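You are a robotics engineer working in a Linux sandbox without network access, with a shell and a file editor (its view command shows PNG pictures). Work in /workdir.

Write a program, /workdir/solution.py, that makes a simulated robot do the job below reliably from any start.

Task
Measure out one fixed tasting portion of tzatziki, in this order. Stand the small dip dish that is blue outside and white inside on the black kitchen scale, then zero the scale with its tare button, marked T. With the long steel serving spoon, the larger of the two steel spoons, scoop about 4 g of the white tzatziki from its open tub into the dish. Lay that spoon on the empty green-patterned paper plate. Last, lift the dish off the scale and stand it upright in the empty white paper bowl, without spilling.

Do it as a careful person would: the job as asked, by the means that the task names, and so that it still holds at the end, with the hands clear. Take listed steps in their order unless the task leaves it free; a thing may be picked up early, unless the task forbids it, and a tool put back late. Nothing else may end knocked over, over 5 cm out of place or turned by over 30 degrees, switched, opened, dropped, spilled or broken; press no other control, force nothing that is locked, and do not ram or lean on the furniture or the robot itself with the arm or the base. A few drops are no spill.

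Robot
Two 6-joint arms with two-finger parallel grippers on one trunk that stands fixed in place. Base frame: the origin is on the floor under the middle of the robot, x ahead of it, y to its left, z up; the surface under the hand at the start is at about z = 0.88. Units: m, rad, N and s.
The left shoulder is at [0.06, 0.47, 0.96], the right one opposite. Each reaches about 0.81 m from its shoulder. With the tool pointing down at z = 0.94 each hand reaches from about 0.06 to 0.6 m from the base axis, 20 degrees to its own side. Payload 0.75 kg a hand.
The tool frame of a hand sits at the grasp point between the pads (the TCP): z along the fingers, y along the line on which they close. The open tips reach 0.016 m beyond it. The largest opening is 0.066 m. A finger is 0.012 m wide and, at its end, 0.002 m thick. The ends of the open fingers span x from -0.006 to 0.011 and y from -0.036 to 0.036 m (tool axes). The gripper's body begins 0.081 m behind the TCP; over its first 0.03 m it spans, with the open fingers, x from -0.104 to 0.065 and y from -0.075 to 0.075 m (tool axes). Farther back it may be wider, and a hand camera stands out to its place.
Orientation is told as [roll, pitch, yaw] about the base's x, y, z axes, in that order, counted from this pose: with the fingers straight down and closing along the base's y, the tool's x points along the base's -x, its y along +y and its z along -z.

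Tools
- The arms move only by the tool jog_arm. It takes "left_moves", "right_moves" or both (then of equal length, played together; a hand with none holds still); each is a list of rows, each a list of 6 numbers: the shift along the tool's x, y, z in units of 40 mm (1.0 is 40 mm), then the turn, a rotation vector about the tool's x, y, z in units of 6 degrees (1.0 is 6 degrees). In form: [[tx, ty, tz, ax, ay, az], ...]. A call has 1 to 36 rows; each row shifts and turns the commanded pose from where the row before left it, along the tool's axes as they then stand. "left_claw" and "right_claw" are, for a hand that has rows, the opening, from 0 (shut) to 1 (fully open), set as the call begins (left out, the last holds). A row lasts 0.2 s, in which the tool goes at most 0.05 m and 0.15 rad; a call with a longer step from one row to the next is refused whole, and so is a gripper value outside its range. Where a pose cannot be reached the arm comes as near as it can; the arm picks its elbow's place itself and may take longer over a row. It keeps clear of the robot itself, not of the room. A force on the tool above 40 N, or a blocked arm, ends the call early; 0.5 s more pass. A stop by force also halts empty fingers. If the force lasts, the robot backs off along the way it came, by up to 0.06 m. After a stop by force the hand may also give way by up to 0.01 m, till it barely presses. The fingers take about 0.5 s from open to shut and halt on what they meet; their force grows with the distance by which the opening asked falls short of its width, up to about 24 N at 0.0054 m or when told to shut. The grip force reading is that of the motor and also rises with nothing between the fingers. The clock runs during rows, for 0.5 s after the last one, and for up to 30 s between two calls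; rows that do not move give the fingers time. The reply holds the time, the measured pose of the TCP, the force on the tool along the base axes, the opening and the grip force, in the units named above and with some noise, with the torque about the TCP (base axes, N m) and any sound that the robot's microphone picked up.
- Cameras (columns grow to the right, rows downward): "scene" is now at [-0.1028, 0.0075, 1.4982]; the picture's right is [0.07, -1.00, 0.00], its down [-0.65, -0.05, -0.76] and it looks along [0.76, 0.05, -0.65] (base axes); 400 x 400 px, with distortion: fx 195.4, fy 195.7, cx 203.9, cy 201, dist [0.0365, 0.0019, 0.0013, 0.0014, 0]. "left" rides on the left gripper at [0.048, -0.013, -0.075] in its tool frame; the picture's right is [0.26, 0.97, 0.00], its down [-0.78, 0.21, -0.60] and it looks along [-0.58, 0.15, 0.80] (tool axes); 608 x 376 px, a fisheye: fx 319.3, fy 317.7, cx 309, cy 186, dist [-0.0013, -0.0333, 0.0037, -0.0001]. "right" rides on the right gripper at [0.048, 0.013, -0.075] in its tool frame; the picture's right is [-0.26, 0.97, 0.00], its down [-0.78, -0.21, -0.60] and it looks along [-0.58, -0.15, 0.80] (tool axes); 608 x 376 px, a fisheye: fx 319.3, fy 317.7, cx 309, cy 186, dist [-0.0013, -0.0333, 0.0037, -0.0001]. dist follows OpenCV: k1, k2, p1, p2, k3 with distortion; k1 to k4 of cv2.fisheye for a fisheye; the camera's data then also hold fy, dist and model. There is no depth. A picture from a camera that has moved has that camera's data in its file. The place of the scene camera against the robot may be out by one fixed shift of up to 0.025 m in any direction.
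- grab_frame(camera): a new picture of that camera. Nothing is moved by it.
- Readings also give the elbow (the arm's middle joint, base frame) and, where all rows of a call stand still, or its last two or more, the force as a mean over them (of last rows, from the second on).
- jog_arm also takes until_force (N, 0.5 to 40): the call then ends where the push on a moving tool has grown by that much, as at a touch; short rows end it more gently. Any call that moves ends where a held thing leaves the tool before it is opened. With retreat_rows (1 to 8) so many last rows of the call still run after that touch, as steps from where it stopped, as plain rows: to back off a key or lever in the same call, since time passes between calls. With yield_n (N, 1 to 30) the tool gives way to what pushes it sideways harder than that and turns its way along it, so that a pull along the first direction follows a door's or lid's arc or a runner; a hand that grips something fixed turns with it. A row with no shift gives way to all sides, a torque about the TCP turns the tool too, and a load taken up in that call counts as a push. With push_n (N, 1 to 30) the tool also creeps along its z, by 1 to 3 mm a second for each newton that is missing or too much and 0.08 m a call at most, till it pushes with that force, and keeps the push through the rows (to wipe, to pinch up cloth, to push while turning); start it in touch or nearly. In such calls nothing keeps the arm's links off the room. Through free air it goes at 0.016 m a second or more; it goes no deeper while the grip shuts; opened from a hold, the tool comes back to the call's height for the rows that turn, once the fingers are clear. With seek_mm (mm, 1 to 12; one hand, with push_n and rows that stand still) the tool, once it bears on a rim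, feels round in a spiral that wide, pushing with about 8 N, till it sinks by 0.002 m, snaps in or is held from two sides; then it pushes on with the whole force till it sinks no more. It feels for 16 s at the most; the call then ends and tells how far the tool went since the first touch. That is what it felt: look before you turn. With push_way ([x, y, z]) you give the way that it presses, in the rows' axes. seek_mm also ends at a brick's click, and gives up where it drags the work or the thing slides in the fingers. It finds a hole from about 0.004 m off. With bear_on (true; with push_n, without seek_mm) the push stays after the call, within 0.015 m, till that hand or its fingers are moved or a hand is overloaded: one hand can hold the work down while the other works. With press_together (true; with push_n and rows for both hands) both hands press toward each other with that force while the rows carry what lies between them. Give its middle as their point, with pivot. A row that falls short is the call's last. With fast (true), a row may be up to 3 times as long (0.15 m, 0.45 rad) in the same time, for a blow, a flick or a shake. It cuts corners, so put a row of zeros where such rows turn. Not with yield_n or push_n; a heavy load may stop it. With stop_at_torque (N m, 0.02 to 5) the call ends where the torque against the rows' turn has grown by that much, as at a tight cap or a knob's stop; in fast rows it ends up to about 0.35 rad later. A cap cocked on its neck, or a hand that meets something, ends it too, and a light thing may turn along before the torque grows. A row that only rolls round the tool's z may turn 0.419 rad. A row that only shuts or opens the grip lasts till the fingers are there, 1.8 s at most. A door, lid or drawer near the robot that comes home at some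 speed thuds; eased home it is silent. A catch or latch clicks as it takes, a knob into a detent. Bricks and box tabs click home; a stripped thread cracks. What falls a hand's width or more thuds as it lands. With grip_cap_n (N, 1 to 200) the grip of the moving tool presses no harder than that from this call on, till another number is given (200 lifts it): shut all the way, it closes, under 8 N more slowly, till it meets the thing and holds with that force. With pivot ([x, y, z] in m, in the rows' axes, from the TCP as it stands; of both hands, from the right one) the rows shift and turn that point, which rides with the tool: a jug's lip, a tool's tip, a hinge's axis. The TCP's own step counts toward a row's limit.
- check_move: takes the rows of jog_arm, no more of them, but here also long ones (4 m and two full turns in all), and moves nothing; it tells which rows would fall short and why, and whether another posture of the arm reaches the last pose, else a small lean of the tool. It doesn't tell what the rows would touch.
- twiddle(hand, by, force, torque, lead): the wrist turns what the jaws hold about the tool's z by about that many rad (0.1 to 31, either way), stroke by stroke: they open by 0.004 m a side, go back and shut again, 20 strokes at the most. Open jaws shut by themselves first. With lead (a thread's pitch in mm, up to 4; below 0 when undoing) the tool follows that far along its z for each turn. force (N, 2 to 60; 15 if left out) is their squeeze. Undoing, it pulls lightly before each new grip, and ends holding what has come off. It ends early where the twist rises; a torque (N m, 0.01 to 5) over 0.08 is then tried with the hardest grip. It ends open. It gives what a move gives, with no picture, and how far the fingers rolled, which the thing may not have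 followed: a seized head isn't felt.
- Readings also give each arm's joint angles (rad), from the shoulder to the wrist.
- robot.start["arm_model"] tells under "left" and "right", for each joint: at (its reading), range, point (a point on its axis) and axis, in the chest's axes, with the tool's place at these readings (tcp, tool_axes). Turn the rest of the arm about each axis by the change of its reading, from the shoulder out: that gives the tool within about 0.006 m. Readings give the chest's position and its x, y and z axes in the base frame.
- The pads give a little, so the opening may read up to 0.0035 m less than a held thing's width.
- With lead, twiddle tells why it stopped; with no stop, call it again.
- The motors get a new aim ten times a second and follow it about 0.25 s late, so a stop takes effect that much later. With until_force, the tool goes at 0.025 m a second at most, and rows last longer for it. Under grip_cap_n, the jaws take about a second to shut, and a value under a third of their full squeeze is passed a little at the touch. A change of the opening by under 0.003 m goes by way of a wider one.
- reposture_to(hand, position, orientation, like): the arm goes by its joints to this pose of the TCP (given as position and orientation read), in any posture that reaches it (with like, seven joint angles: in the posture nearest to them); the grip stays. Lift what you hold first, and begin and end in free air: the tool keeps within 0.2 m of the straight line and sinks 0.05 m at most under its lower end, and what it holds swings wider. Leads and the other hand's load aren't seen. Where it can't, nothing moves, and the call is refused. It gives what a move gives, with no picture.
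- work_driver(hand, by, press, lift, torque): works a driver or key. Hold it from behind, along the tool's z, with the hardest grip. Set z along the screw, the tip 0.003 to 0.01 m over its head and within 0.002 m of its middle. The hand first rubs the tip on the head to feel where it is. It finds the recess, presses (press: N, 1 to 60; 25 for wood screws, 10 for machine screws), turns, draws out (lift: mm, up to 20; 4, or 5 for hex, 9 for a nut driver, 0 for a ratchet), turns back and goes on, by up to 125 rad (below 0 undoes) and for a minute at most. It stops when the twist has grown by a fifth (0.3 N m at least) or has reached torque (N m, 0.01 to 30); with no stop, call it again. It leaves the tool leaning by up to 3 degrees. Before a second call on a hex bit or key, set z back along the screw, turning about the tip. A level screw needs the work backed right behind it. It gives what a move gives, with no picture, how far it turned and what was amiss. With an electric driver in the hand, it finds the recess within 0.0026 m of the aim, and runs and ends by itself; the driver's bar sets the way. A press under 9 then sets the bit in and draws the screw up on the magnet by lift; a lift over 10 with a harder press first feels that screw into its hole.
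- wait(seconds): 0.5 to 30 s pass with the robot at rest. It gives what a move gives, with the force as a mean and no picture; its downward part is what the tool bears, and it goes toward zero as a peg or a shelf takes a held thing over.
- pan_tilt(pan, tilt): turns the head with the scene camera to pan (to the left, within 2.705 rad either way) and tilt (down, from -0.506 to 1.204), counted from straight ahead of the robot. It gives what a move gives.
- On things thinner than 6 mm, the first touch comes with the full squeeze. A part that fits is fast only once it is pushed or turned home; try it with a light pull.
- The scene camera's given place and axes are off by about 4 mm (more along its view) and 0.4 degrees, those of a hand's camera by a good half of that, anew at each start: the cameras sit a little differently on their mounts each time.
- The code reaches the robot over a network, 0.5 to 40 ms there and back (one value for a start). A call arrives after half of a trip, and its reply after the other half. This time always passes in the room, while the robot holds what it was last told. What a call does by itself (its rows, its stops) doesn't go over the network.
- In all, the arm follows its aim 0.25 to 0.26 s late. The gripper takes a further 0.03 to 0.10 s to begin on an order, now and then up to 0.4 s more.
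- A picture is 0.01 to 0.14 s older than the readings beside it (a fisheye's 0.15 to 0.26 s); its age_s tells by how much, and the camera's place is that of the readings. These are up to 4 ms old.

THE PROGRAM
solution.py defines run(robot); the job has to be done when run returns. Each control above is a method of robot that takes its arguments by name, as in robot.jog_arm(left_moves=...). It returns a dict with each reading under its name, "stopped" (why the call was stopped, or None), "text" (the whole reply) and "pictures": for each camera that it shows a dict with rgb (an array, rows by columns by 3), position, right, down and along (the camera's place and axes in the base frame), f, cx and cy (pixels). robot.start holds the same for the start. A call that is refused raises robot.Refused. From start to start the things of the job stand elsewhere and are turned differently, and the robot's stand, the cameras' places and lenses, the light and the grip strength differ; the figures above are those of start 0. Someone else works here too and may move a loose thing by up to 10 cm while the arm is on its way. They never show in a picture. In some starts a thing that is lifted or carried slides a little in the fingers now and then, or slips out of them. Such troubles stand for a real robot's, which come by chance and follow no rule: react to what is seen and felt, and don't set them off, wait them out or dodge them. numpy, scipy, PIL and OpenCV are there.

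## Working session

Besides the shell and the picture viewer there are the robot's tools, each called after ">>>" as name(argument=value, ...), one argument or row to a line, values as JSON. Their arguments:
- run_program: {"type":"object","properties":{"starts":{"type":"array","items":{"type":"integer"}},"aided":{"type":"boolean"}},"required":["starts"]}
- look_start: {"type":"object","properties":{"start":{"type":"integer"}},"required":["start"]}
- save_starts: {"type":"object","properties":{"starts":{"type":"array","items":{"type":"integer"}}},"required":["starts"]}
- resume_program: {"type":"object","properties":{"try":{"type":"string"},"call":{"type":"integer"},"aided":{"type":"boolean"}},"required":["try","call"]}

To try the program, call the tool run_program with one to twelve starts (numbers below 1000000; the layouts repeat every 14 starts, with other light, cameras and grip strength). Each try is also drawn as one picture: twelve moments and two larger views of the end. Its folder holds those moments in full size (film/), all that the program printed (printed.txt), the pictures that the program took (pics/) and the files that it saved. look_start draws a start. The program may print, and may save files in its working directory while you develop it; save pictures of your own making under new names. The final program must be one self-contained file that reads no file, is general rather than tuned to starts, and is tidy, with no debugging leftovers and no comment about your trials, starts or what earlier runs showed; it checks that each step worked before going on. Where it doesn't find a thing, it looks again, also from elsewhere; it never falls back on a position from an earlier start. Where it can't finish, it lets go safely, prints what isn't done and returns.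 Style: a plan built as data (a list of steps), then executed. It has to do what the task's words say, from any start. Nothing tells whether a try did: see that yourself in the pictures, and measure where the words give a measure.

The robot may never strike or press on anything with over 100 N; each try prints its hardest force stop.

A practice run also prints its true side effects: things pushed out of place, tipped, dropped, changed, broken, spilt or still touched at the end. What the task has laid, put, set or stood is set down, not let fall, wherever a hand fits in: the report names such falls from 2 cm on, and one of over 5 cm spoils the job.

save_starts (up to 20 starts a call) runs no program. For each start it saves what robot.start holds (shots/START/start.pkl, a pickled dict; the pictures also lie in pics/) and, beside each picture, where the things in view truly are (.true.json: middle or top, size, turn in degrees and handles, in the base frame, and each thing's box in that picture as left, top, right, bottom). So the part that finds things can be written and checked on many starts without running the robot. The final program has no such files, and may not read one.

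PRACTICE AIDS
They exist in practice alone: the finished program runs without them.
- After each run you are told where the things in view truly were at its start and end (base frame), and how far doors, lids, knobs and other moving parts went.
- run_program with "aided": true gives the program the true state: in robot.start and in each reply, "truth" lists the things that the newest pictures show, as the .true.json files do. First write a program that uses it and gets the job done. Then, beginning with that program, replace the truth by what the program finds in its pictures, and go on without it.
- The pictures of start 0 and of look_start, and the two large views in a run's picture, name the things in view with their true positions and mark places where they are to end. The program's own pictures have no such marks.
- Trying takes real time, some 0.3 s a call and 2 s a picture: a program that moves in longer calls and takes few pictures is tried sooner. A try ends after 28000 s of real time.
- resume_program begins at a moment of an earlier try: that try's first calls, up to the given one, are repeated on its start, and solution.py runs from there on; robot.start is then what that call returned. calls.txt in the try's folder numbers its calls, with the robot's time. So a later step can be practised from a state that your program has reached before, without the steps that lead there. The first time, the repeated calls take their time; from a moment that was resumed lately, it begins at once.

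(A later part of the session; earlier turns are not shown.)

```bash
cd /workdir/dev; wc -l src/*; cat src/g_job.py
```

```text
  108 src/a_base.py
  136 src/b_shapes.py
  190 src/c_picture.py
  242 src/d_world.py
   52 src/e_display.py
  147 src/f_body.py
  648 src/g_job.py
 1523 total


# ---------------------------------------------------------------- the job

DOWN = np.diag([-1.0, 1, -1])
FLAT = np.array([[0.0, 0, 1], [1, 0, 0], [0, 1, 0]])    # fingers ahead, one above the other
PAD = pose(position=(0.003, 0, 0))                      # the middle of the pads, in the tool
FINGERTIP = pose(position=(0.003, 0, 0.016))
REST = {"left": pose(DOWN, (0.27, 0.42, 1.12)), "right": pose(DOWN, (0.27, -0.42, 1.12))}
LOOKOUTS = {"left": [(0.36, 0.3), (0.4, 0.08)], "right": [(0.36, -0.3), (0.4, -0.08)]}
WORK_AREA = (0.5, 0), (0.3, 0.6)                        # its middle and its half sizes

SEAT = {"scale": (0.018, 0, 0.018), "bowl": (0, 0, 0.002)}      # where the dish stands on them
HEIGHT = {"plate": 0.022, "bowl": 0.042, "tub": 0.067, "scale": 0.021, "spoon": 0.021}
RADIUS = {"plate": 0.129, "bowl": 0.09, "tub": 0.055, "scale": 0.135, "spoon": 0.134, "dish": 0.042}
HELD_WIDTH = {"dish": (0.0007, 0.016), "spoon": (0.0007, 0.016)}
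TARE_BUTTON = (-0.086, -0.055, 0.021)
DISH_PINCH = pose(about("y", -22) @ about("z", 90) @ DOWN, (-0.0385, 0, 0.025))   # the pads on the dish's rim
DISH_SAG = 5
HANDLE_END = np.array([-0.119, 0, 0.002])               # where the pads take the spoon
SPOON_NECK = (0.005, 0, 0.022)                          # its point of balance
NECK_FROM_SIDE = pose(about("y", -9.7) @ about("z", 90) @ FLAT, (-0.03, 0.004, 0.0116))
SPOON_BELLY = pose(position=(0.1, 0, 0.001))
SPOON_TIP = pose(position=(0.133, 0, 0.018))
SPOON_SAG = 4.5
BEST_HOLD, SURE_HOLD = -0.002, (-0.006, 0.0035)         # how far aside the handle lies between the pads
LEVEL = 14              # the spoon's pitch, in degrees, at which it keeps its load
CARRYING_HEIGHT = 0.115


def heading(yaw, pitch, position):
    return pose(about("z", yaw) @ about("y", pitch), position)


def ahead(yaw, distance, rise=0.0):
    return about("z", yaw) @ [distance, 0, rise]


def pinched_spoon(aside):
    """The spoon's pose in the tool when its handle has slid this far aside; it turns as it slides."""
    turned = FLAT.T @ about("z", -450 * aside) @ about("y", SPOON_SAG) @ about("x", 4)
    return PAD @ pose(turned, (aside, 0, 0)) @ pose(position=-HANDLE_END)


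class Job:
    def __init__(self, robot):
        self.body = Body(robot)
        self.world = self.body.world
        self.lifted_from = {}
        self.spoon_laden = False
        self.tipped = None          # how steeply the spoon's load has been tipped; None: nothing more runs off
        self.handle_aside = 0.0

    # ---- finding things

    def free_hands(self):
        return [hand for hand in HANDS if not any(self.world.parent.get(name) == hand for name in THINGS)]

    def floor_of(self, name):
        """The height of what a thing stands on."""
        if name == "dish" and name in self.world.local:
            for support, half_sizes in (("scale", (0.11, 0.084)), ("bowl", (0.06, 0.06))):
                if support in self.world.local and all(np.abs(self.world.relative(name, support)[0][:2, 3]) < half_sizes):
                    return TABLE + SEAT[support][2]
        return TABLE

    def spot(self, view, name, area=None):
        """Looks for a thing at its last place, then around it or in the given area; tells whether it shows."""
        picture, seen = self.body.look(view)
        return name in seen or self.search(picture, view, name, area or (self.world.position(name), (0.13, 0.13)))

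    def search(self, picture, view, name, area):
        floor = self.floor_of(name)
        found = self.world.search(picture, view, name, *area, floor)
        if found and self.floor_of(name) != floor:
            found = self.world.search(picture, view, name, self.world.position(name), (0.04, 0.04), self.floor_of(name))
        return found

    def locate(self, name):
        """Makes sure where a thing is: if need be with the hands out of the way, then through their cameras."""
        if name in self.world.local and self.spot("scene", name):
            return
        self.rest()
        if self.spot("scene", name, WORK_AREA):
            return
        for hand in self.free_hands():
            self.body.open_wide(hand)
            for place in LOOKOUTS[hand]:
                self.body.move(hand, self.body.within_reach(hand, pose(about("y", -15) @ DOWN, (*place, 1.1))))
                if self.spot(hand, name, (np.add(place, (0.05, 0)), (0.22, 0.22))):
                    return self.rest()
            self.rest()
        raise Trouble(f"the {name} isn't to be seen")

    def survey(self):
        self.rest()
        picture, seen = self.body.look("scene")
        for name in [name for name in THINGS if name not in seen and not self.search(picture, "scene", name, WORK_AREA)]:
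            self.locate(name)
        for view in HANDS:
            self.body.look(view)

    def rise(self, hand, height):
        here = self.world.pose(hand)
        if here[2, 3] < height:
            self.body.move(hand, self.body.within_reach(hand, shifted(here, UP * (height - here[2, 3]))))

    def rest(self):
        for hand in self.free_hands():
            if gap(self.world.pose(hand), REST[hand]) > 0.04:
                self.rise(hand, 1.06)
                self.body.swing(hand, REST[hand])

    def close_in(self, hand, name, stations, grip):
        """Goes through stations (functions that give poses from the thing's place), looking at the thing from each."""
        for _ in range(4):
            for station in stations:
                goal = station()
                self.body.move(hand, self.body.within_reach(hand, goal, grip), grip=grip, within=0.006)
                if not self.spot(hand, name) and not self.spot("scene", name):
                    raise Trouble(f"the {name} isn't where it was")
                if gap(goal, station()) > 0.022:
                    self.rise(hand, TABLE + 0.12)
                    break
            else:
                return
        raise Trouble(f"the {name} doesn't stay in place")

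    def grips(self, hand, name):
        return HELD_WIDTH[name][0] < self.world.opening[hand] < HELD_WIDTH[name][1]

    def check_grip(self, hand, name):
        if not self.grips(hand, name):
            raise Trouble(f"the {name} isn't in the fingers")

    # ---- the dish

    def seat(self, support):
        return self.world.position(support, SEAT[support])

    def dish_heading(self, position):
        return self.body.easiest("right", lambda yaw: [heading(yaw, 0, position + rise * UP) @ DISH_PINCH
                                                       for rise in (0, 0.07)], 0, 60)

    def take_dish(self):
        body, world = self.body, self.world
        yaw = self.dish_heading(world.position("dish"))

        def pinch(back, rise=0.0):
            return heading(yaw, 0, world.position("dish") + rise * UP) @ DISH_PINCH @ pose(position=(0, 0, -back))

        body.open_wide("right")
        self.close_in("right", "dish", [lambda: pinch(0.03, 0.08), lambda: pinch(0.036)], PAD)
        body.set_claw("right", 0.4)
        body.move("right", pinch(0.03), grip=PAD, within=0.003)
        body.move("right", pinch(0), grip=PAD, speed=0.04, within=0.0025)
        standing = self.lifted_from["dish"] = heading(yaw, 0, world.position("dish"))
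        body.set_claw("right", 0)
        self.check_grip("right", "dish")
        rim = standing @ pose(position=DISH_PINCH[:3, 3])
        world.hold("dish", "right", inverse(world.pose("right")) @ rim @ pose(about("y", DISH_SAG)) @ inverse(rim) @ standing)
        world.allow_slide("dish", spread(4, 0.003))
        body.move("right", shifted(world.pose("right"), 0.022 * UP), speed=0.04, within=0.006)
        self.check_grip("right", "dish")
        body.look("right")

    def move_held_dish(self, goal, speed, within):
        self.body.move("right", goal, grip=self.world.local["dish"], speed=speed, within=within)
        self.check_grip("right", "dish")

    def carry_dish(self, place):
        """Carries the dish to above a place, just high enough to pass over all that is in the way."""
        here = self.world.pose("dish")
        way = np.linspace(here[:2, 3], place[:2, 3], 30)
        height = TABLE + 0.033 + max([HEIGHT[name] for name in HEIGHT if np.linalg.norm(
            way - self.world.position(name)[:2], axis=1).min() < RADIUS[name] + RADIUS["dish"]], default=0)
        self.move_held_dish(heading(bearing(here[:3, 0]), 0, [*here[:2, 3], height]), 0.05, 0.005)
        self.move_held_dish(pose(place[:3, :3], [*place[:2, 3], height]), 0.07, 0.006)
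        self.world.allow_slide("dish", spread(2, 0.002))

    def set_dish_down(self, place):
        body, world = self.body, self.world
        self.move_held_dish(shifted(place, 0.008 * UP), 0.04, 0.003)
        self.move_held_dish(shifted(place, -0.004 * UP), 0.02, 0.02)
        body.set_claw("right", 0.38)
        world.stand("dish", world.pose("dish"), place[2, 3], 0.006)
        lifted = shifted(world.pose("right"), 0.014 * UP)
        body.move("right", lifted, speed=0.03, within=0.004)
        body.move("right", shifted(lifted @ pose(position=(0, 0, -0.012)), 0.02 * UP), speed=0.04)
        self.rise("right", TABLE + 0.13)
        body.open_wide("right")

    def dish_is_on(self, support):
        return np.linalg.norm(self.world.position("dish") - self.seat(support)) < 0.025

    def move_dish(self, support):
        self.locate(support)
        self.locate("dish")
        if self.dish_is_on(support):
            return
        self.take_dish()
        for _ in range(4):
            place = heading(self.dish_heading(self.seat(support)), 0, self.seat(support))
            self.carry_dish(place)
            if not (support in self.body.look("right")[1]) | self.spot("scene", support):
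                self.carry_dish(self.lifted_from["dish"])
                self.locate(support)
            elif np.linalg.norm(self.seat(support) - place[:3, 3]) < 0.012:
                break
        else:
            raise Trouble(f"the {support} doesn't stay in view")
        self.set_dish_down(pose(place[:3, :3], self.seat(support)))
        if not self.spot("right", "dish"):
            self.locate("dish")
        if not self.dish_is_on(support):
            raise Trouble(f"the dish isn't standing in the middle of the {support}")

    # ---- the scale

    def watch_display(self, aside=0.0):
        """Brings the right camera to where it sees the display, the dish and the tub between the open fingers."""
        offset = about("z", bearing(self.world.pose("scale")[:3, 0]) + aside) @ [-0.11, -0.13, 0.19]
        along = unit(-offset)
        right = unit(np.cross(UP, along))
        camera = pose(np.array([right, np.cross(along, right), along]).T @ about("x", -8),
                      self.world.position("scale", (-0.05, 0, 0.018)) + offset)
        self.body.open_wide("right")
        if gap(self.world.pose("right camera"), camera) > 0.025:
            self.body.move("right", camera, grip=self.world.local["right camera"])

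    def glance(self):
        """The grams on the display, or None."""
        picture, seen = self.body.look("right", ["scale"])
        return read_display(picture, seen["scale"].frame) if seen else None

    def weigh(self):
        for aside in (0, 12, -12, 24):
            self.watch_display(aside)
            grams = self.glance()
            if grams is not None:
                return grams
            self.spot("right", "scale")
        raise Trouble("the display can't be read")

    def tare(self):
        body, world = self.body, self.world

        def finger(yaw, rise):
            return pose(about("z", yaw) @ about("y", -10) @ DOWN, world.position("scale", TARE_BUTTON) + rise * UP)

        self.locate("scale")
        for depth in (0.005, 0.008, 0.011):
            yaw = body.easiest("right", lambda yaw: [finger(yaw, 0.06)], 20, 40)
            body.open_wide("right")
            self.close_in("right", "scale", [lambda: finger(yaw, 0.1), lambda: finger(yaw, 0.05)], FINGERTIP)
            body.set_claw("right", 0)
            body.move("right", finger(yaw, 0.009), grip=FINGERTIP, speed=0.05, within=0.0025)
            body.move("right", finger(yaw, -depth), grip=FINGERTIP, speed=0.02)
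            body.move("right", finger(yaw, 0.07), grip=FINGERTIP, speed=0.06)
            if self.weigh() == 0:
                return
        raise Trouble("the scale doesn't show zero")

    # ---- taking the spoon and laying it down

    def table_edge(self):
        """The x of the table's front edge: the farthest long line at which the picture darkens toward the robot."""
        picture = self.body.look("scene")[0]
        x, y = np.meshgrid(np.arange(0.1, 0.5, 0.001), np.linspace(-0.35, 0.5, 200))
        pixels = picture.pixels(carry(inverse(self.world.pose("scene camera")), np.dstack([x, y, 0 * x + TABLE])))
        levels = np.ma.array(np.log(picture.sample(picture.rgb, pixels).mean(2) + 10),
                             mask=picture.free[picture.cells(pixels)] == 0)
        steps = np.ma.median(levels[:, 4:] - levels[:, :-4], axis=0).filled(0)
        peaks = np.flatnonzero((steps[1:-1] > 0.05) & (steps[1:-1] >= steps[:-2]) & (steps[1:-1] > steps[2:]))
        if not len(peaks):
            raise Trouble("the table's edge isn't to be seen")
        return x[0, peaks[-1] + 3]

    def spoon_overhangs(self, edge):
        return self.world.position("spoon", HANDLE_END)[0] < edge - 0.012 and self.world.pose("spoon")[0, 0] > 0.85

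    def draw_spoon_to(self, edge):
        """Shifts the spoon along the table till its handle stands out over the edge, where there is room."""
        body, world = self.body, self.world

        def crowding(place):
            line = carry(place, np.linspace(HANDLE_END, SPOON_TIP[:3, 3], 20))[:, :2]
            gaps = [np.linalg.norm(line - world.position(name)[:2], axis=1).min() - RADIUS[name] for name in RADIUS
                    if name != "spoon"]
            return 10 * max(0, 0.045 - min(gaps)) + np.linalg.norm(place[:3, 3] - world.position("spoon"))

        def awkwardness(pinch):
            return body.strain("left", [shifted(world.pose("spoon") @ pinch, 0.06 * UP), place @ pinch]) + pinch[0, 2] ** 2

        def neck(rise):
            return shifted(world.pose("spoon") @ pinch, rise * UP)

        place = min((pose(position=(edge - 0.028 - HANDLE_END[0], y, TABLE)) for y in np.arange(0.02, 0.3, 0.01)),
                    key=crowding)
        pinch = min((pose(about("y", lean) @ about("z", flip) @ DOWN, SPOON_NECK)
                     for lean in range(-36, 37, 12) for flip in (0, 180)), key=awkwardness)
        body.open_wide("left")
        self.close_in("left", "spoon", [lambda: neck(0.13), lambda: neck(0.06)], PAD)
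        body.set_claw("left", 0.45)
        body.move("left", neck(0.02), grip=PAD, speed=0.06, within=0.003)
        body.move("left", neck(0), grip=PAD, speed=0.03, within=0.003)
< truncated lines 316-357 >
...and doesn't get to the spoon's handle")
        body.set_claw("left", 0)
        self.check_grip("left", "spoon")
        self.lifted_from["spoon"] = world.pose("spoon")
        handle = carry(inverse(world.pose("left")), world.position("spoon", HANDLE_END))
        body.move("left", pinch(8, 0, 0.05), grip=PAD, speed=0.04)
        self.note_new_hold(pose(FLAT.T @ about("y", SPOON_SAG), handle * [1, 0, 1]) @ pose(position=-HANDLE_END))

    def note_new_hold(self, spoon):
        self.world.hold("spoon", "left", spoon)
        self.world.allow_slide("spoon", spread([1.5, 2, 2.5], [0.002, 0.001, 0.002]))
        self.check_grip("left", "spoon")
        self.handle_aside = self.find_handle(BEST_HOLD)
        self.look_at_spoon()

    def set_spoon_down(self, place, dip):
        """Rests the spoon's bowl, then its handle, so that it has the given pose; the fingers end at this dip."""
        body, world = self.body, self.world
        yaw, end = bearing(place[:3, 0]), world.local["spoon"] @ pose(position=HANDLE_END)

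        def handle(dip, back, rise):
            return heading(yaw, dip + SPOON_SAG, carry(place, HANDLE_END) + ahead(yaw, -back, rise))

        belly = heading(yaw, 22, carry(place, SPOON_BELLY[:3, 3]))
        body.move("left", shifted(belly, 0.006 * UP), grip=world.local["spoon"] @ SPOON_BELLY, speed=0.07, within=0.004)
        body.move("left", handle((22 + dip) / 2, -0.004, 0.03), handle(dip, 0, 0.005), grip=end, speed=0.04, within=0.004)
        body.set_claw("left", 0.3)
        world.place("spoon", place, spread([2, 2, 4], [0.008, 0.008, 0.002]))
        body.move("left", handle(dip, 0.038, 0.009), handle(dip, 0.048, 0.035), grip=end, speed=0.04)

    def put_spoon_back(self):
        if self.world.parent.get("spoon"):
            here, place = self.world.pose("spoon") @ SPOON_TIP, self.lifted_from["spoon"]
            above = heading(bearing(place[:3, 0]), LEVEL, carry(place, SPOON_TIP[:3, 3]))
            self.move_tip(*(pose(frame[:3, :3], [*frame[:2, 3], TABLE + CARRYING_HEIGHT]) for frame in (here, above)))
            self.set_spoon_down(place, 22)

    def lay_spoon(self):
        body, world = self.body, self.world

        def on_plate(yaw):
            return heading(yaw, 5.5, world.position("plate") + ahead(yaw, -0.035, 0.011))

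        self.locate("plate")
        if world.parent["spoon"] or not self.spoon_is_on_plate():
            self.take_spoon()
            self.secure_spoon()
            for _ in range(4):
                yaw = body.easiest("left", lambda yaw: [self.handle_pinch(on_plate(yaw), *how) for how in (
                    (33, 0, 0.005), (18, -0.01, 0.085), (33, 0.048, 0.035))], 30, 50)
                if self.hover("plate", yaw, 22, 0.1, 0.05):
                    break
            else:
                raise Trouble("the plate doesn't stay in view")
            self.set_spoon_down(on_plate(yaw), 33)
            world.stand("plate", world.pose("plate"), TABLE, 0.01)
            self.rest()
            if not self.spoon_is_on_plate():
                raise Trouble("the spoon isn't lying on the plate")

    def spoon_is_on_plate(self):
        for view in ("scene", "left"):
            if {"spoon", "plate"} <= set(self.body.look(view)[1]):
                return np.linalg.norm(self.world.position("spoon", (0.04, 0, 0)) - self.world.position("plate")) < 0.06
        return False

    # ---- working with the spoon

    def tip(self):
        return self.world.local["spoon"] @ SPOON_TIP

    def tip_over(self, name, yaw, pitch, beyond, height):
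        """The pose of the spoon's tip at this height above the table, somewhat beyond a thing's middle."""
        return heading(yaw, pitch, [*(self.world.position(name) + ahead(yaw, beyond))[:2], TABLE + height])

    def spoon_heading(self, name, pitches, liked):
        return self.body.easiest("left", lambda yaw: [self.tip_over(name, yaw, pitch, 0.015, 0.07) @ inverse(self.tip())
                                                      for pitch in np.linspace(*pitches, 5)], liked, 35)

    def steepest(self, name, yaw, most):
        """The steepest pitch, up to most, at which the arm can hold the spoon over a thing."""
        return max((pitch for pitch in range(LEVEL, most + 1) if self.body.reaches(
            "left", self.tip_over(name, yaw, pitch, 0.012, 0.07) @ inverse(self.tip()))), default=LEVEL)

    def move_tip(self, *goals, speed=0.11, within=0.03):
        self.body.move("left", *goals, grip=self.tip(), speed=speed, within=within)
        self.check_grip("left", "spoon")

    def find_handle(self, expected):
        """How far aside the handle lies between the pads, by the gleam on its end."""
        picture, back = self.body.look("left", [])[0], inverse(self.world.local["left camera"])
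        asides = np.arange(-0.014, 0.022, 0.0005)
        rims = np.array([carry(pinched_spoon(aside), handle_rim()) for aside in asides])
        gleams = np.max([picture.gleams(carry(back, rims + (0, lift, 0))) for lift in np.arange(-0.002, 0.0025, 0.0002)], 0)
        merits = gleams + 0.06 * (np.abs(asides - expected) < 0.002)
        return asides[np.argmax(merits)] if merits.max() > 0.19 else expected

    def follow_slide(self):
        """Notes how far the spoon has slid in the fingers; tells whether it has."""
        before, aside = self.handle_aside, self.find_handle(self.handle_aside)
        if abs(aside - before) < 0.002:
            return False
        self.world.local["spoon"] = pinched_spoon(aside) @ inverse(pinched_spoon(before)) @ self.world.local["spoon"]
        self.world.allow_slide("spoon", World.SLIDE["spoon"] * np.sqrt(abs(aside - before) / 0.006))
        self.handle_aside = aside
        return True

    def hold_is_sure(self):
        return SURE_HOLD[0] < self.handle_aside < SURE_HOLD[1]

    def look_at_spoon(self):
        """Sees how the spoon lies in the fingers now; gives the names of all things that showed."""
        self.follow_slide()
        self.world.allow_slide("spoon", World.SLIDE["spoon"] / 4)
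        seen = {name for view in HANDS for name in self.body.look(view)[1]}
        if "spoon" not in seen:
            raise Trouble("the spoon isn't to be seen in the fingers")
        return seen

    def hover(self, name, yaw, pitch, beyond, height):
        """Carries the spoon over everything to above a thing; tells whether the thing is still there."""
        here, place = self.world.pose("spoon") @ SPOON_TIP, self.world.position(name)
        above = self.tip_over(name, yaw, pitch, beyond, CARRYING_HEIGHT)
        if np.linalg.norm(here[:2, 3] - above[:2, 3]) > 0.03:
            self.move_tip(shifted(here, UP * max(0, TABLE + CARRYING_HEIGHT - here[2, 3])), speed=0.08, within=0.012)
            self.move_tip(above)
        if name not in self.look_at_spoon() and not self.spot("scene", name) and not self.spot("right", name):
            self.locate(name)
        if np.linalg.norm(self.world.position(name) - place) > 0.015:
            return False
        self.move_tip(self.tip_over(name, yaw, pitch, beyond, height), speed=0.05, within=0.004)
        return True

    def regrip_spoon(self):
        """Has the right hand hold the spoon's neck, over the tub, while the left one takes the handle anew."""
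        body, world = self.body, self.world

        def neck(back, rise=0.0):
            return shifted(world.pose("spoon") @ NECK_FROM_SIDE @ pose(position=(0, 0, -back)), rise * UP)

        self.hover("tub", self.spoon_heading("tub", (LEVEL, 35), -20), LEVEL, 0.025, 0.11)
        body.open_wide("right")
        way = [neck(0.08, 0.04), neck(0.06)]
        body.move("right", *way, grip=PAD, within=0.005)
        self.look_at_spoon()
        try:
            body.move("right", neck(0), grip=PAD, speed=0.04, within=0.002)
            body.set_claw("right", 0.06)
            body.set_claw("right", 0)
            spoon, slant = world.pose("spoon"), bearing(FLAT @ world.local["spoon"][:3, 0])
            centred = world.pose("left") @ PAD @ pose(about("y", slant), (self.handle_aside - BEST_HOLD, 0, 0))
            body.set_claw("left", 0.25)
            body.move("left", centred, grip=PAD, speed=0.03, within=0.0015)
        finally:
            body.set_claw("left", 0)
            body.open_wide("right")
            body.move("right", *way[::-1], grip=PAD, speed=0.06)
        self.watch_display()
        self.note_new_hold(inverse(world.pose("left")) @ spoon)

    def secure_spoon(self):
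        self.follow_slide()
        for _ in range(3):
            if not self.hold_is_sure():
                self.regrip_spoon()

    def go_over(self, name, pitches, beyond, height):
        """Takes the spoon, surely held, over the tub or the dish at the first pitch; gives a heading fit for all."""
        for _ in range(5):
            self.secure_spoon()
            yaw = self.spoon_heading(name, pitches, -20)
            if self.hover(name, yaw, pitches[0], beyond, height) and self.hold_is_sure():
                return yaw
        raise Trouble(f"the spoon doesn't get to the {name}")

    def scoop(self, depth):
        """Dips the spoon's tip to this height above the table, its neck clear of the tub's rim, and draws it out."""
        pitch = np.degrees(np.arcsin((0.076 - depth) / 0.1))
        yaw = self.go_over("tub", (pitch, LEVEL), 0.034, 0.08)
        self.move_tip(self.tip_over("tub", yaw, pitch, 0.034, 0.056), speed=0.03, within=0.004)
        if "tub" not in self.look_at_spoon():
            del self.world.local["tub"]
            raise Trouble("the tub isn't under the spoon")
        self.move_tip(self.tip_over("tub", yaw, pitch, 0.034, depth), speed=0.025, within=0.006)
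        self.body.wait(1)
        self.spoon_laden, self.tipped = True, LEVEL
        self.move_tip(self.tip_over("tub", yaw, 23, 0.03, depth + 0.046), speed=0.15)

    def drain(self, pitch):
        """Rocks the spoon over the tub, so that all runs off that it doesn't hold at this pitch."""
        yaw = bearing(self.world.pose("spoon")[:3, 0])
        low, high = (self.tip_over("tub", yaw, angle, 0.02, 0.075) for angle in (pitch - 4, pitch))
        self.move_tip(*[high, high, high, low] * 3)
        self.move_tip(self.tip_over("tub", yaw, LEVEL, 0.025, 0.085), speed=0.08)
        self.tipped = pitch

    def pour(self, grams):
        """Tips the spoon over the dish in short strokes, each steeper, till the display shows so many grams."""
        yaw = self.go_over("dish", (LEVEL, 38), 0.012, 0.072)
        steepest, shown = self.steepest("dish", yaw, 48), 0
        while shown < grams and self.hold_is_sure() and self.tipped is not None:
            low, high = (self.tip_over("dish", yaw, min(self.tipped, steepest) - back, 0.012, 0.068) for back in (7, 0))
            self.move_tip(high, high, high, low)
            shown = max(shown, self.glance() or 0)
            if shown < grams:
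                self.tipped += 1.5 if shown == 0 or shown == grams - 1 > 2 else 0.75
                if self.tipped > steepest + 3:
                    self.tipped = None
                if self.follow_slide():
                    self.look_at_spoon()
        self.move_tip(self.tip_over("dish", yaw, LEVEL, 0.02, 0.08), speed=0.06)

    def measure_out(self, wanted):
        """Gives the dish nearly all from a full spoon, and the last gram from a nearly empty one."""
        self.take_spoon()
        self.locate("tub")
        self.watch_display()
        depth, grams = 0.029, -1
        for _ in range(10):
            if self.spoon_laden:
                self.go_over("tub", (LEVEL, 35), 0.025, 0.085)
                self.body.wait(1)
            before, grams = grams, self.weigh()
            if grams >= wanted:
                return
            if self.tipped is None:
                depth = max(0.017, depth - 0.004 * (grams == before))
                self.scoop(depth)
            pitch = 24 if grams < wanted - 1 else 32
            if self.tipped < pitch:
                self.drain(pitch)
            self.pour(max(wanted - 1, grams + 1))
        raise Trouble(f"the dish holds less than {wanted} g")

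    def empty_spoon(self):
        if not self.world.parent["spoon"] or not self.spoon_laden:
            return
        yaw = self.go_over("tub", (LEVEL, 52), 0.025, 0.085)
        halfway = self.tip_over("tub", yaw, 35, 0.012, 0.08)
        self.move_tip(halfway, self.tip_over("tub", yaw, self.steepest("tub", yaw, 60), 0.003, 0.072))
        self.body.wait(5)
        self.move_tip(halfway, self.tip_over("tub", yaw, LEVEL, 0.025, 0.09))
        self.spoon_laden, self.tipped = False, None

    # ---- when something goes wrong

    def recover(self):
        """Notes what has left the fingers, stands a held dish back, and takes the free hands away."""
        body, world = self.body, self.world
        body.wait(1)
        for name in HELD_WIDTH:
            if world.parent.get(name) and not self.grips(world.parent[name], name):
                world.stand(name, world.pose(name), TABLE, 0.01)
                world.stand(name, world.pose(name), self.floor_of(name), 0.01)
        if world.parent.get("dish"):
            self.carry_dish(self.lifted_from["dish"])
            self.set_dish_down(self.lifted_from["dish"])
        for hand in self.free_hands():
            if world.position(hand)[2] < TABLE + 0.08:
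                body.set_claw(hand, max(0.4, min(1, world.opening[hand] / FULL_OPENING)))
                body.move(hand, world.pose(hand) @ pose(position=(0, 0, -0.05)), speed=0.05)
        self.rest()

    def attempt(self, title, action, *arguments, tries=4):
        """Does a step, anew if it goes wrong; tells whether it worked."""
        for _ in range(tries):
            try:
                action(self, *arguments)
                return True
            except Trouble as trouble:
                print(f"Trying to {title}: {trouble}.")
            if action is not Job.recover:
                self.attempt("free the hands", Job.recover, tries=2)
        return False


PLAN = [
    ("find the things", Job.survey),
    ("stand the dish on the scale", Job.move_dish, "scale"),
    ("zero the scale", Job.tare),
    ("scoop 4 g of tzatziki into the dish", Job.measure_out, 4),
    ("give what is left on the spoon back to the tub", Job.empty_spoon),
    ("lay the spoon on the plate", Job.lay_spoon),
    ("stand the dish in the bowl", Job.move_dish, "bowl"),
    ("take the hands away", Job.rest),
]
GIVING_UP = [
    ("give what is left on the spoon back to the tub", Job.empty_spoon),
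    ("put the spoon back", Job.put_spoon_back),
    ("take the hands away", Job.rest),
]


def run(robot):
    job = Job(robot)
    for number, step in enumerate(PLAN):
        if not job.attempt(*step):
            for last_step in GIVING_UP:
                job.attempt(*last_step, tries=2)
            print("Not done: " + "; ".join(title for title, *_ in PLAN[number:]) + ".")
            return
```

```bash
cd /workdir/dev; cat src/a_base.py src/f_body.py
```

```text
import itertools

import cv2
import numpy as np

HANDS = ("left", "right")
TABLE = 0.88
UP = np.array([0.0, 0.0, 1.0])


class Trouble(Exception):
    """A step did not work."""


# ---------------------------------------------------------------- poses (4 x 4 matrices)

def unit(v):
    return v / (np.linalg.norm(v, axis=-1, keepdims=True) + 1e-12)


def turn(vector):
    return cv2.Rodrigues(np.array(vector, float))[0]


def about(axis, degrees):
    return turn(np.eye(3)["xyz".index(axis)] * np.radians(degrees))


def pose(rotation=np.eye(3), position=(0, 0, 0)):
    matrix = np.eye(4)
    matrix[:3, :3], matrix[:3, 3] = rotation, position
    return matrix


def pose_of_axes(axes, position):
    u, _, v = np.linalg.svd(np.array(axes, float).T)
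    return pose(u @ v, position)


def inverse(frame):
    return pose(frame[:3, :3].T, -frame[:3, :3].T @ frame[:3, 3])


def carry(frame, points):
    return np.asarray(points) @ frame[:3, :3].T + frame[:3, 3]


def shifted(frame, shift):
    return pose(frame[:3, :3], frame[:3, 3] + shift)


def nudged(frame, twist):
    """The frame turned about its own origin by twist[:3] and shifted by twist[3:]."""
    return pose(turn(twist[:3]) @ frame[:3, :3], frame[:3, 3] + twist[3:])


def twist_between(start, end):
    rotation = cv2.Rodrigues(end[:3, :3] @ start[:3, :3].T)[0].ravel()
    return np.r_[rotation, end[:3, 3] - start[:3, 3]]


def gap(one, other):
    """How far apart two poses are, in metres; a turn counts with a lever of 0.15 m."""
    return np.linalg.norm(twist_between(one, other) * [0.15, 0.15, 0.15, 1, 1, 1])


def bearing(vector):
    return np.degrees(np.arctan2(vector[1], vector[0]))


def spread(degrees, metres):
    """Standard deviations of a twist."""
    return np.r_[np.radians(degrees) * np.ones(3), np.array(metres) * np.ones(3)]


class Chain:
    """Kinematics of one arm, from the model that the robot gives."""

    def __init__(self, model, chest):
        self.used = [i for i, axis in enumerate(model["axis"]) if any(axis)]
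        self.home = np.array(model["at"])[self.used]
        self.limits = np.array(model["range"])[self.used].T
        self.points = np.array(model["point"])[self.used] + chest
        self.axes = unit(np.array(model["axis"])[self.used])
        self.tool = pose_of_axes(model["tool_axes"], np.array(model["tcp"]) + chest)

    def forward(self, joints):
        """The tool's pose, and a point on and the direction of each joint's axis."""
        frame, points, axes = np.eye(4), [], []
        for point, axis, angle in zip(self.points, self.axes, joints - self.home):
            points.append(carry(frame, point))
            axes.append(frame[:3, :3] @ axis)
            rotation = turn(axis * angle)
            frame = frame @ pose(rotation, point - rotation @ point)
        return frame @ self.tool, np.array(points), np.array(axes)

    def solve(self, goal, joints):
        """Joint angles near the given ones that reach the goal, or None."""
        weights = np.array([0.2, 0.2, 0.2, 1, 1, 1])
        for _ in range(30):
            tool, points, axes = self.forward(joints)
            error = twist_between(tool, goal) * weights
            if np.linalg.norm(error) < 1e-4:
                return joints
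            slope = (np.hstack([axes, np.cross(axes, tool[:3, 3] - points)]) * weights).T
            step = np.linalg.solve(slope.T @ slope + 1e-5 * np.eye(6), slope.T @ error)
            joints = np.clip(joints + step * min(1, 0.4 / np.abs(step).max()), *self.limits)
        return None


# ---------------------------------------------------------------- moving and looking

ROW_TIME = 0.2


def rows_between(start, end):
    twist = twist_between(start, end)
    count = int(max(np.linalg.norm(twist[:3]) / 0.14, np.linalg.norm(twist[3:]) / 0.047)) + 1
    rows = []
    for i in range(count):
        axes = nudged(start, twist * i / count)[:3, :3]
        rows.append((np.r_[twist[3:] @ axes / 0.04, np.degrees(twist[:3] @ axes) / 6] / count).tolist())
    return rows


class Body:
    """The robot, moved to true poses in spite of its joints' friction and reading errors."""

    FRICTION = np.radians([0.12, 0.85, 0.3, 0.2, 0.2, 0.12])

    def __init__(self, robot):
        self.robot, self.world = robot, World(robot.start)
        self.aim, self.lag, self.side = {}, {}, {}
        self.finger_looks = dict.fromkeys(HANDS, 0)
        for hand in HANDS:
            self.restart_aim(hand)

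    def restart_aim(self, hand):
        self.aim[hand] = self.world.chains[hand].forward(self.world.joints[hand])[0]
        self.lag[hand], self.side[hand] = np.zeros(6), np.zeros(6)

    def order(self, hand, control, /, **arguments):
        try:
            reply = control(**arguments)
            self.world.read(reply)
            stopped = reply["stopped"]
            if "out of reach" in reply["text"]:
                self.restart_aim(hand)
        except self.robot.Refused as refusal:
            stopped = str(refusal)
        if stopped:
            self.restart_aim(hand)
            raise Trouble(f"the {hand} arm didn't finish its move ({stopped})")

    def play(self, hand, rows, **options):
        chain = self.world.chains[hand]
        for first in range(0, len(rows), 36):
            self.order(hand, self.robot.jog_arm, **{f"{hand}_moves": rows[first:first + 36]}, **options)
        aimed = chain.solve(self.aim[hand], self.world.joints[hand])
        if aimed is None:
            self.restart_aim(hand)
        else:
            self.lag[hand] = aimed - self.world.joints[hand]

    def glide(self, hand, goals, grip, speed):
        """Takes the frame that has the pose grip in the tool through the goals, in straight lines."""
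        chain, error = self.world.chains[hand], self.world.joint_error(hand)
        joints, here = self.world.joints[hand] + error, self.world.pose(hand) @ grip
        aim, side, rows = self.aim[hand], self.side[hand], []
        lever = 0.2 + np.linalg.norm(grip[:3, 3]) / 2
        for goal in goals:
            twist = twist_between(here, goal)
            count = int(max(np.linalg.norm(twist[3:]), lever * np.linalg.norm(twist[:3])) / (speed * ROW_TIME)) + 1
            for i in range(1, count + 1):
                onward = chain.solve(nudged(here, twist * i / count) @ inverse(grip), joints)
                if onward is None or np.abs(onward - joints).max() > 0.6:
                    raise Trouble(f"the {hand} arm can't reach there")
                side, joints = np.clip(side + (onward - joints) / 0.002, -1, 1), onward
                lead = self.lag[hand] + (side - self.side[hand]) * self.FRICTION
                last, aim = aim, chain.forward(joints - error + lead)[0]
                rows += rows_between(last, aim)
            here = goal
        self.aim[hand], self.side[hand] = aim, side
        self.play(hand, rows + [[0] * 6])

    def approach(self, hand, goals, grip, speed, within):
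        """Glides through the goals and corrects till the last one is met; gives the gap that is left."""
        self.glide(hand, goals, grip, speed)
        for _ in range(4):
            if gap(self.world.pose(hand) @ grip, goals[-1]) < within:
                break
            self.glide(hand, goals[-1:], grip, min(speed, 0.05))
        return gap(self.world.pose(hand) @ grip, goals[-1])

    def move(self, hand, *goals, grip=np.eye(4), speed=0.15, within=0.02):
        if self.approach(hand, goals, grip, speed, within) > within + 0.008:
            raise Trouble(f"the {hand} arm fell short")

    def swing(self, hand, goal):
        """Takes an empty hand to a pose that points down: by its joints, if the straight way fails."""
        try:
            self.move(hand, goal)
        except Trouble:
            chain, like = self.world.chains[hand], np.zeros(7)
            like[chain.used] = chain.solve(goal, chain.home)
            self.order(hand, self.robot.reposture_to, hand=hand, position=goal[:3, 3].tolist(), orientation=[0, 0, 0],
                       like=like.tolist())
            self.restart_aim(hand)

    def set_claw(self, hand, opening):
        self.play(hand, [[0] * 6] * 4, **{f"{hand}_claw": opening})

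    def open_wide(self, hand):
        if self.world.opening[hand] < FULL_OPENING - 0.002:
            self.set_claw(hand, 1)

    def wait(self, seconds):
        self.world.read(self.robot.wait(seconds=seconds))

    def strain(self, hand, tools):
        """How near the arm comes to its limits at these tool poses."""
        chain, joints, total = self.world.chains[hand], self.world.joints[hand], 0
        for tool in tools:
            joints = chain.solve(tool, joints)
            if joints is None:
                return np.inf
            points = chain.forward(joints)[1]
            reach = np.linalg.norm(points[4] - points[1])
            room = np.minimum(joints - chain.limits[0], chain.limits[1] - joints)
            excess = np.r_[(reach - 0.53) / 0.025, (0.27 - reach) / 0.04, (0.65 - joints[4]) / 0.15, (0.35 - room) / 0.12]
            total += np.sum(np.maximum(excess, 0) ** 2)
        return total

    def reaches(self, hand, tool):
        chain = self.world.chains[hand]
        joints = chain.solve(tool, self.world.joints[hand])
        return joints is not None and np.linalg.norm(np.subtract(*chain.forward(joints)[1][[4, 1]])) < 0.585

    def within_reach(self, hand, goal, grip=np.eye(4)):
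        """The goal, drawn toward the shoulder as far as the arm's length demands."""
        inward = unit((self.world.chains[hand].points[0] - goal[:3, 3]) * [1, 1, 0])
        nearer = (shifted(goal, distance * inward) for distance in np.arange(0, 0.15, 0.01))
        return next((place for place in nearer if self.reaches(hand, place @ inverse(grip))), goal)

    def easiest(self, hand, tools_at, liked, span):
        """The heading, within span degrees of the liked one, at which the arm is most at ease."""
        return min(liked + np.arange(-span, span + 1, 5.0),
                   key=lambda yaw: self.strain(hand, tools_at(yaw)) + ((yaw - liked) / 20) ** 2)

    def look(self, view, names=THINGS):
        """Takes a picture into the world; gives it and the sightings in it."""
        picture = self.world.picture(self.robot.grab_frame(camera=view)["pictures"][view], view)
        if view in HANDS and self.finger_looks[view] < 2 and self.world.opening[view] > FULL_OPENING - 0.0005:
            self.finger_looks[view] += self.world.observe_fingers(picture, view)
        return picture, self.world.observe(picture, view, names)
```

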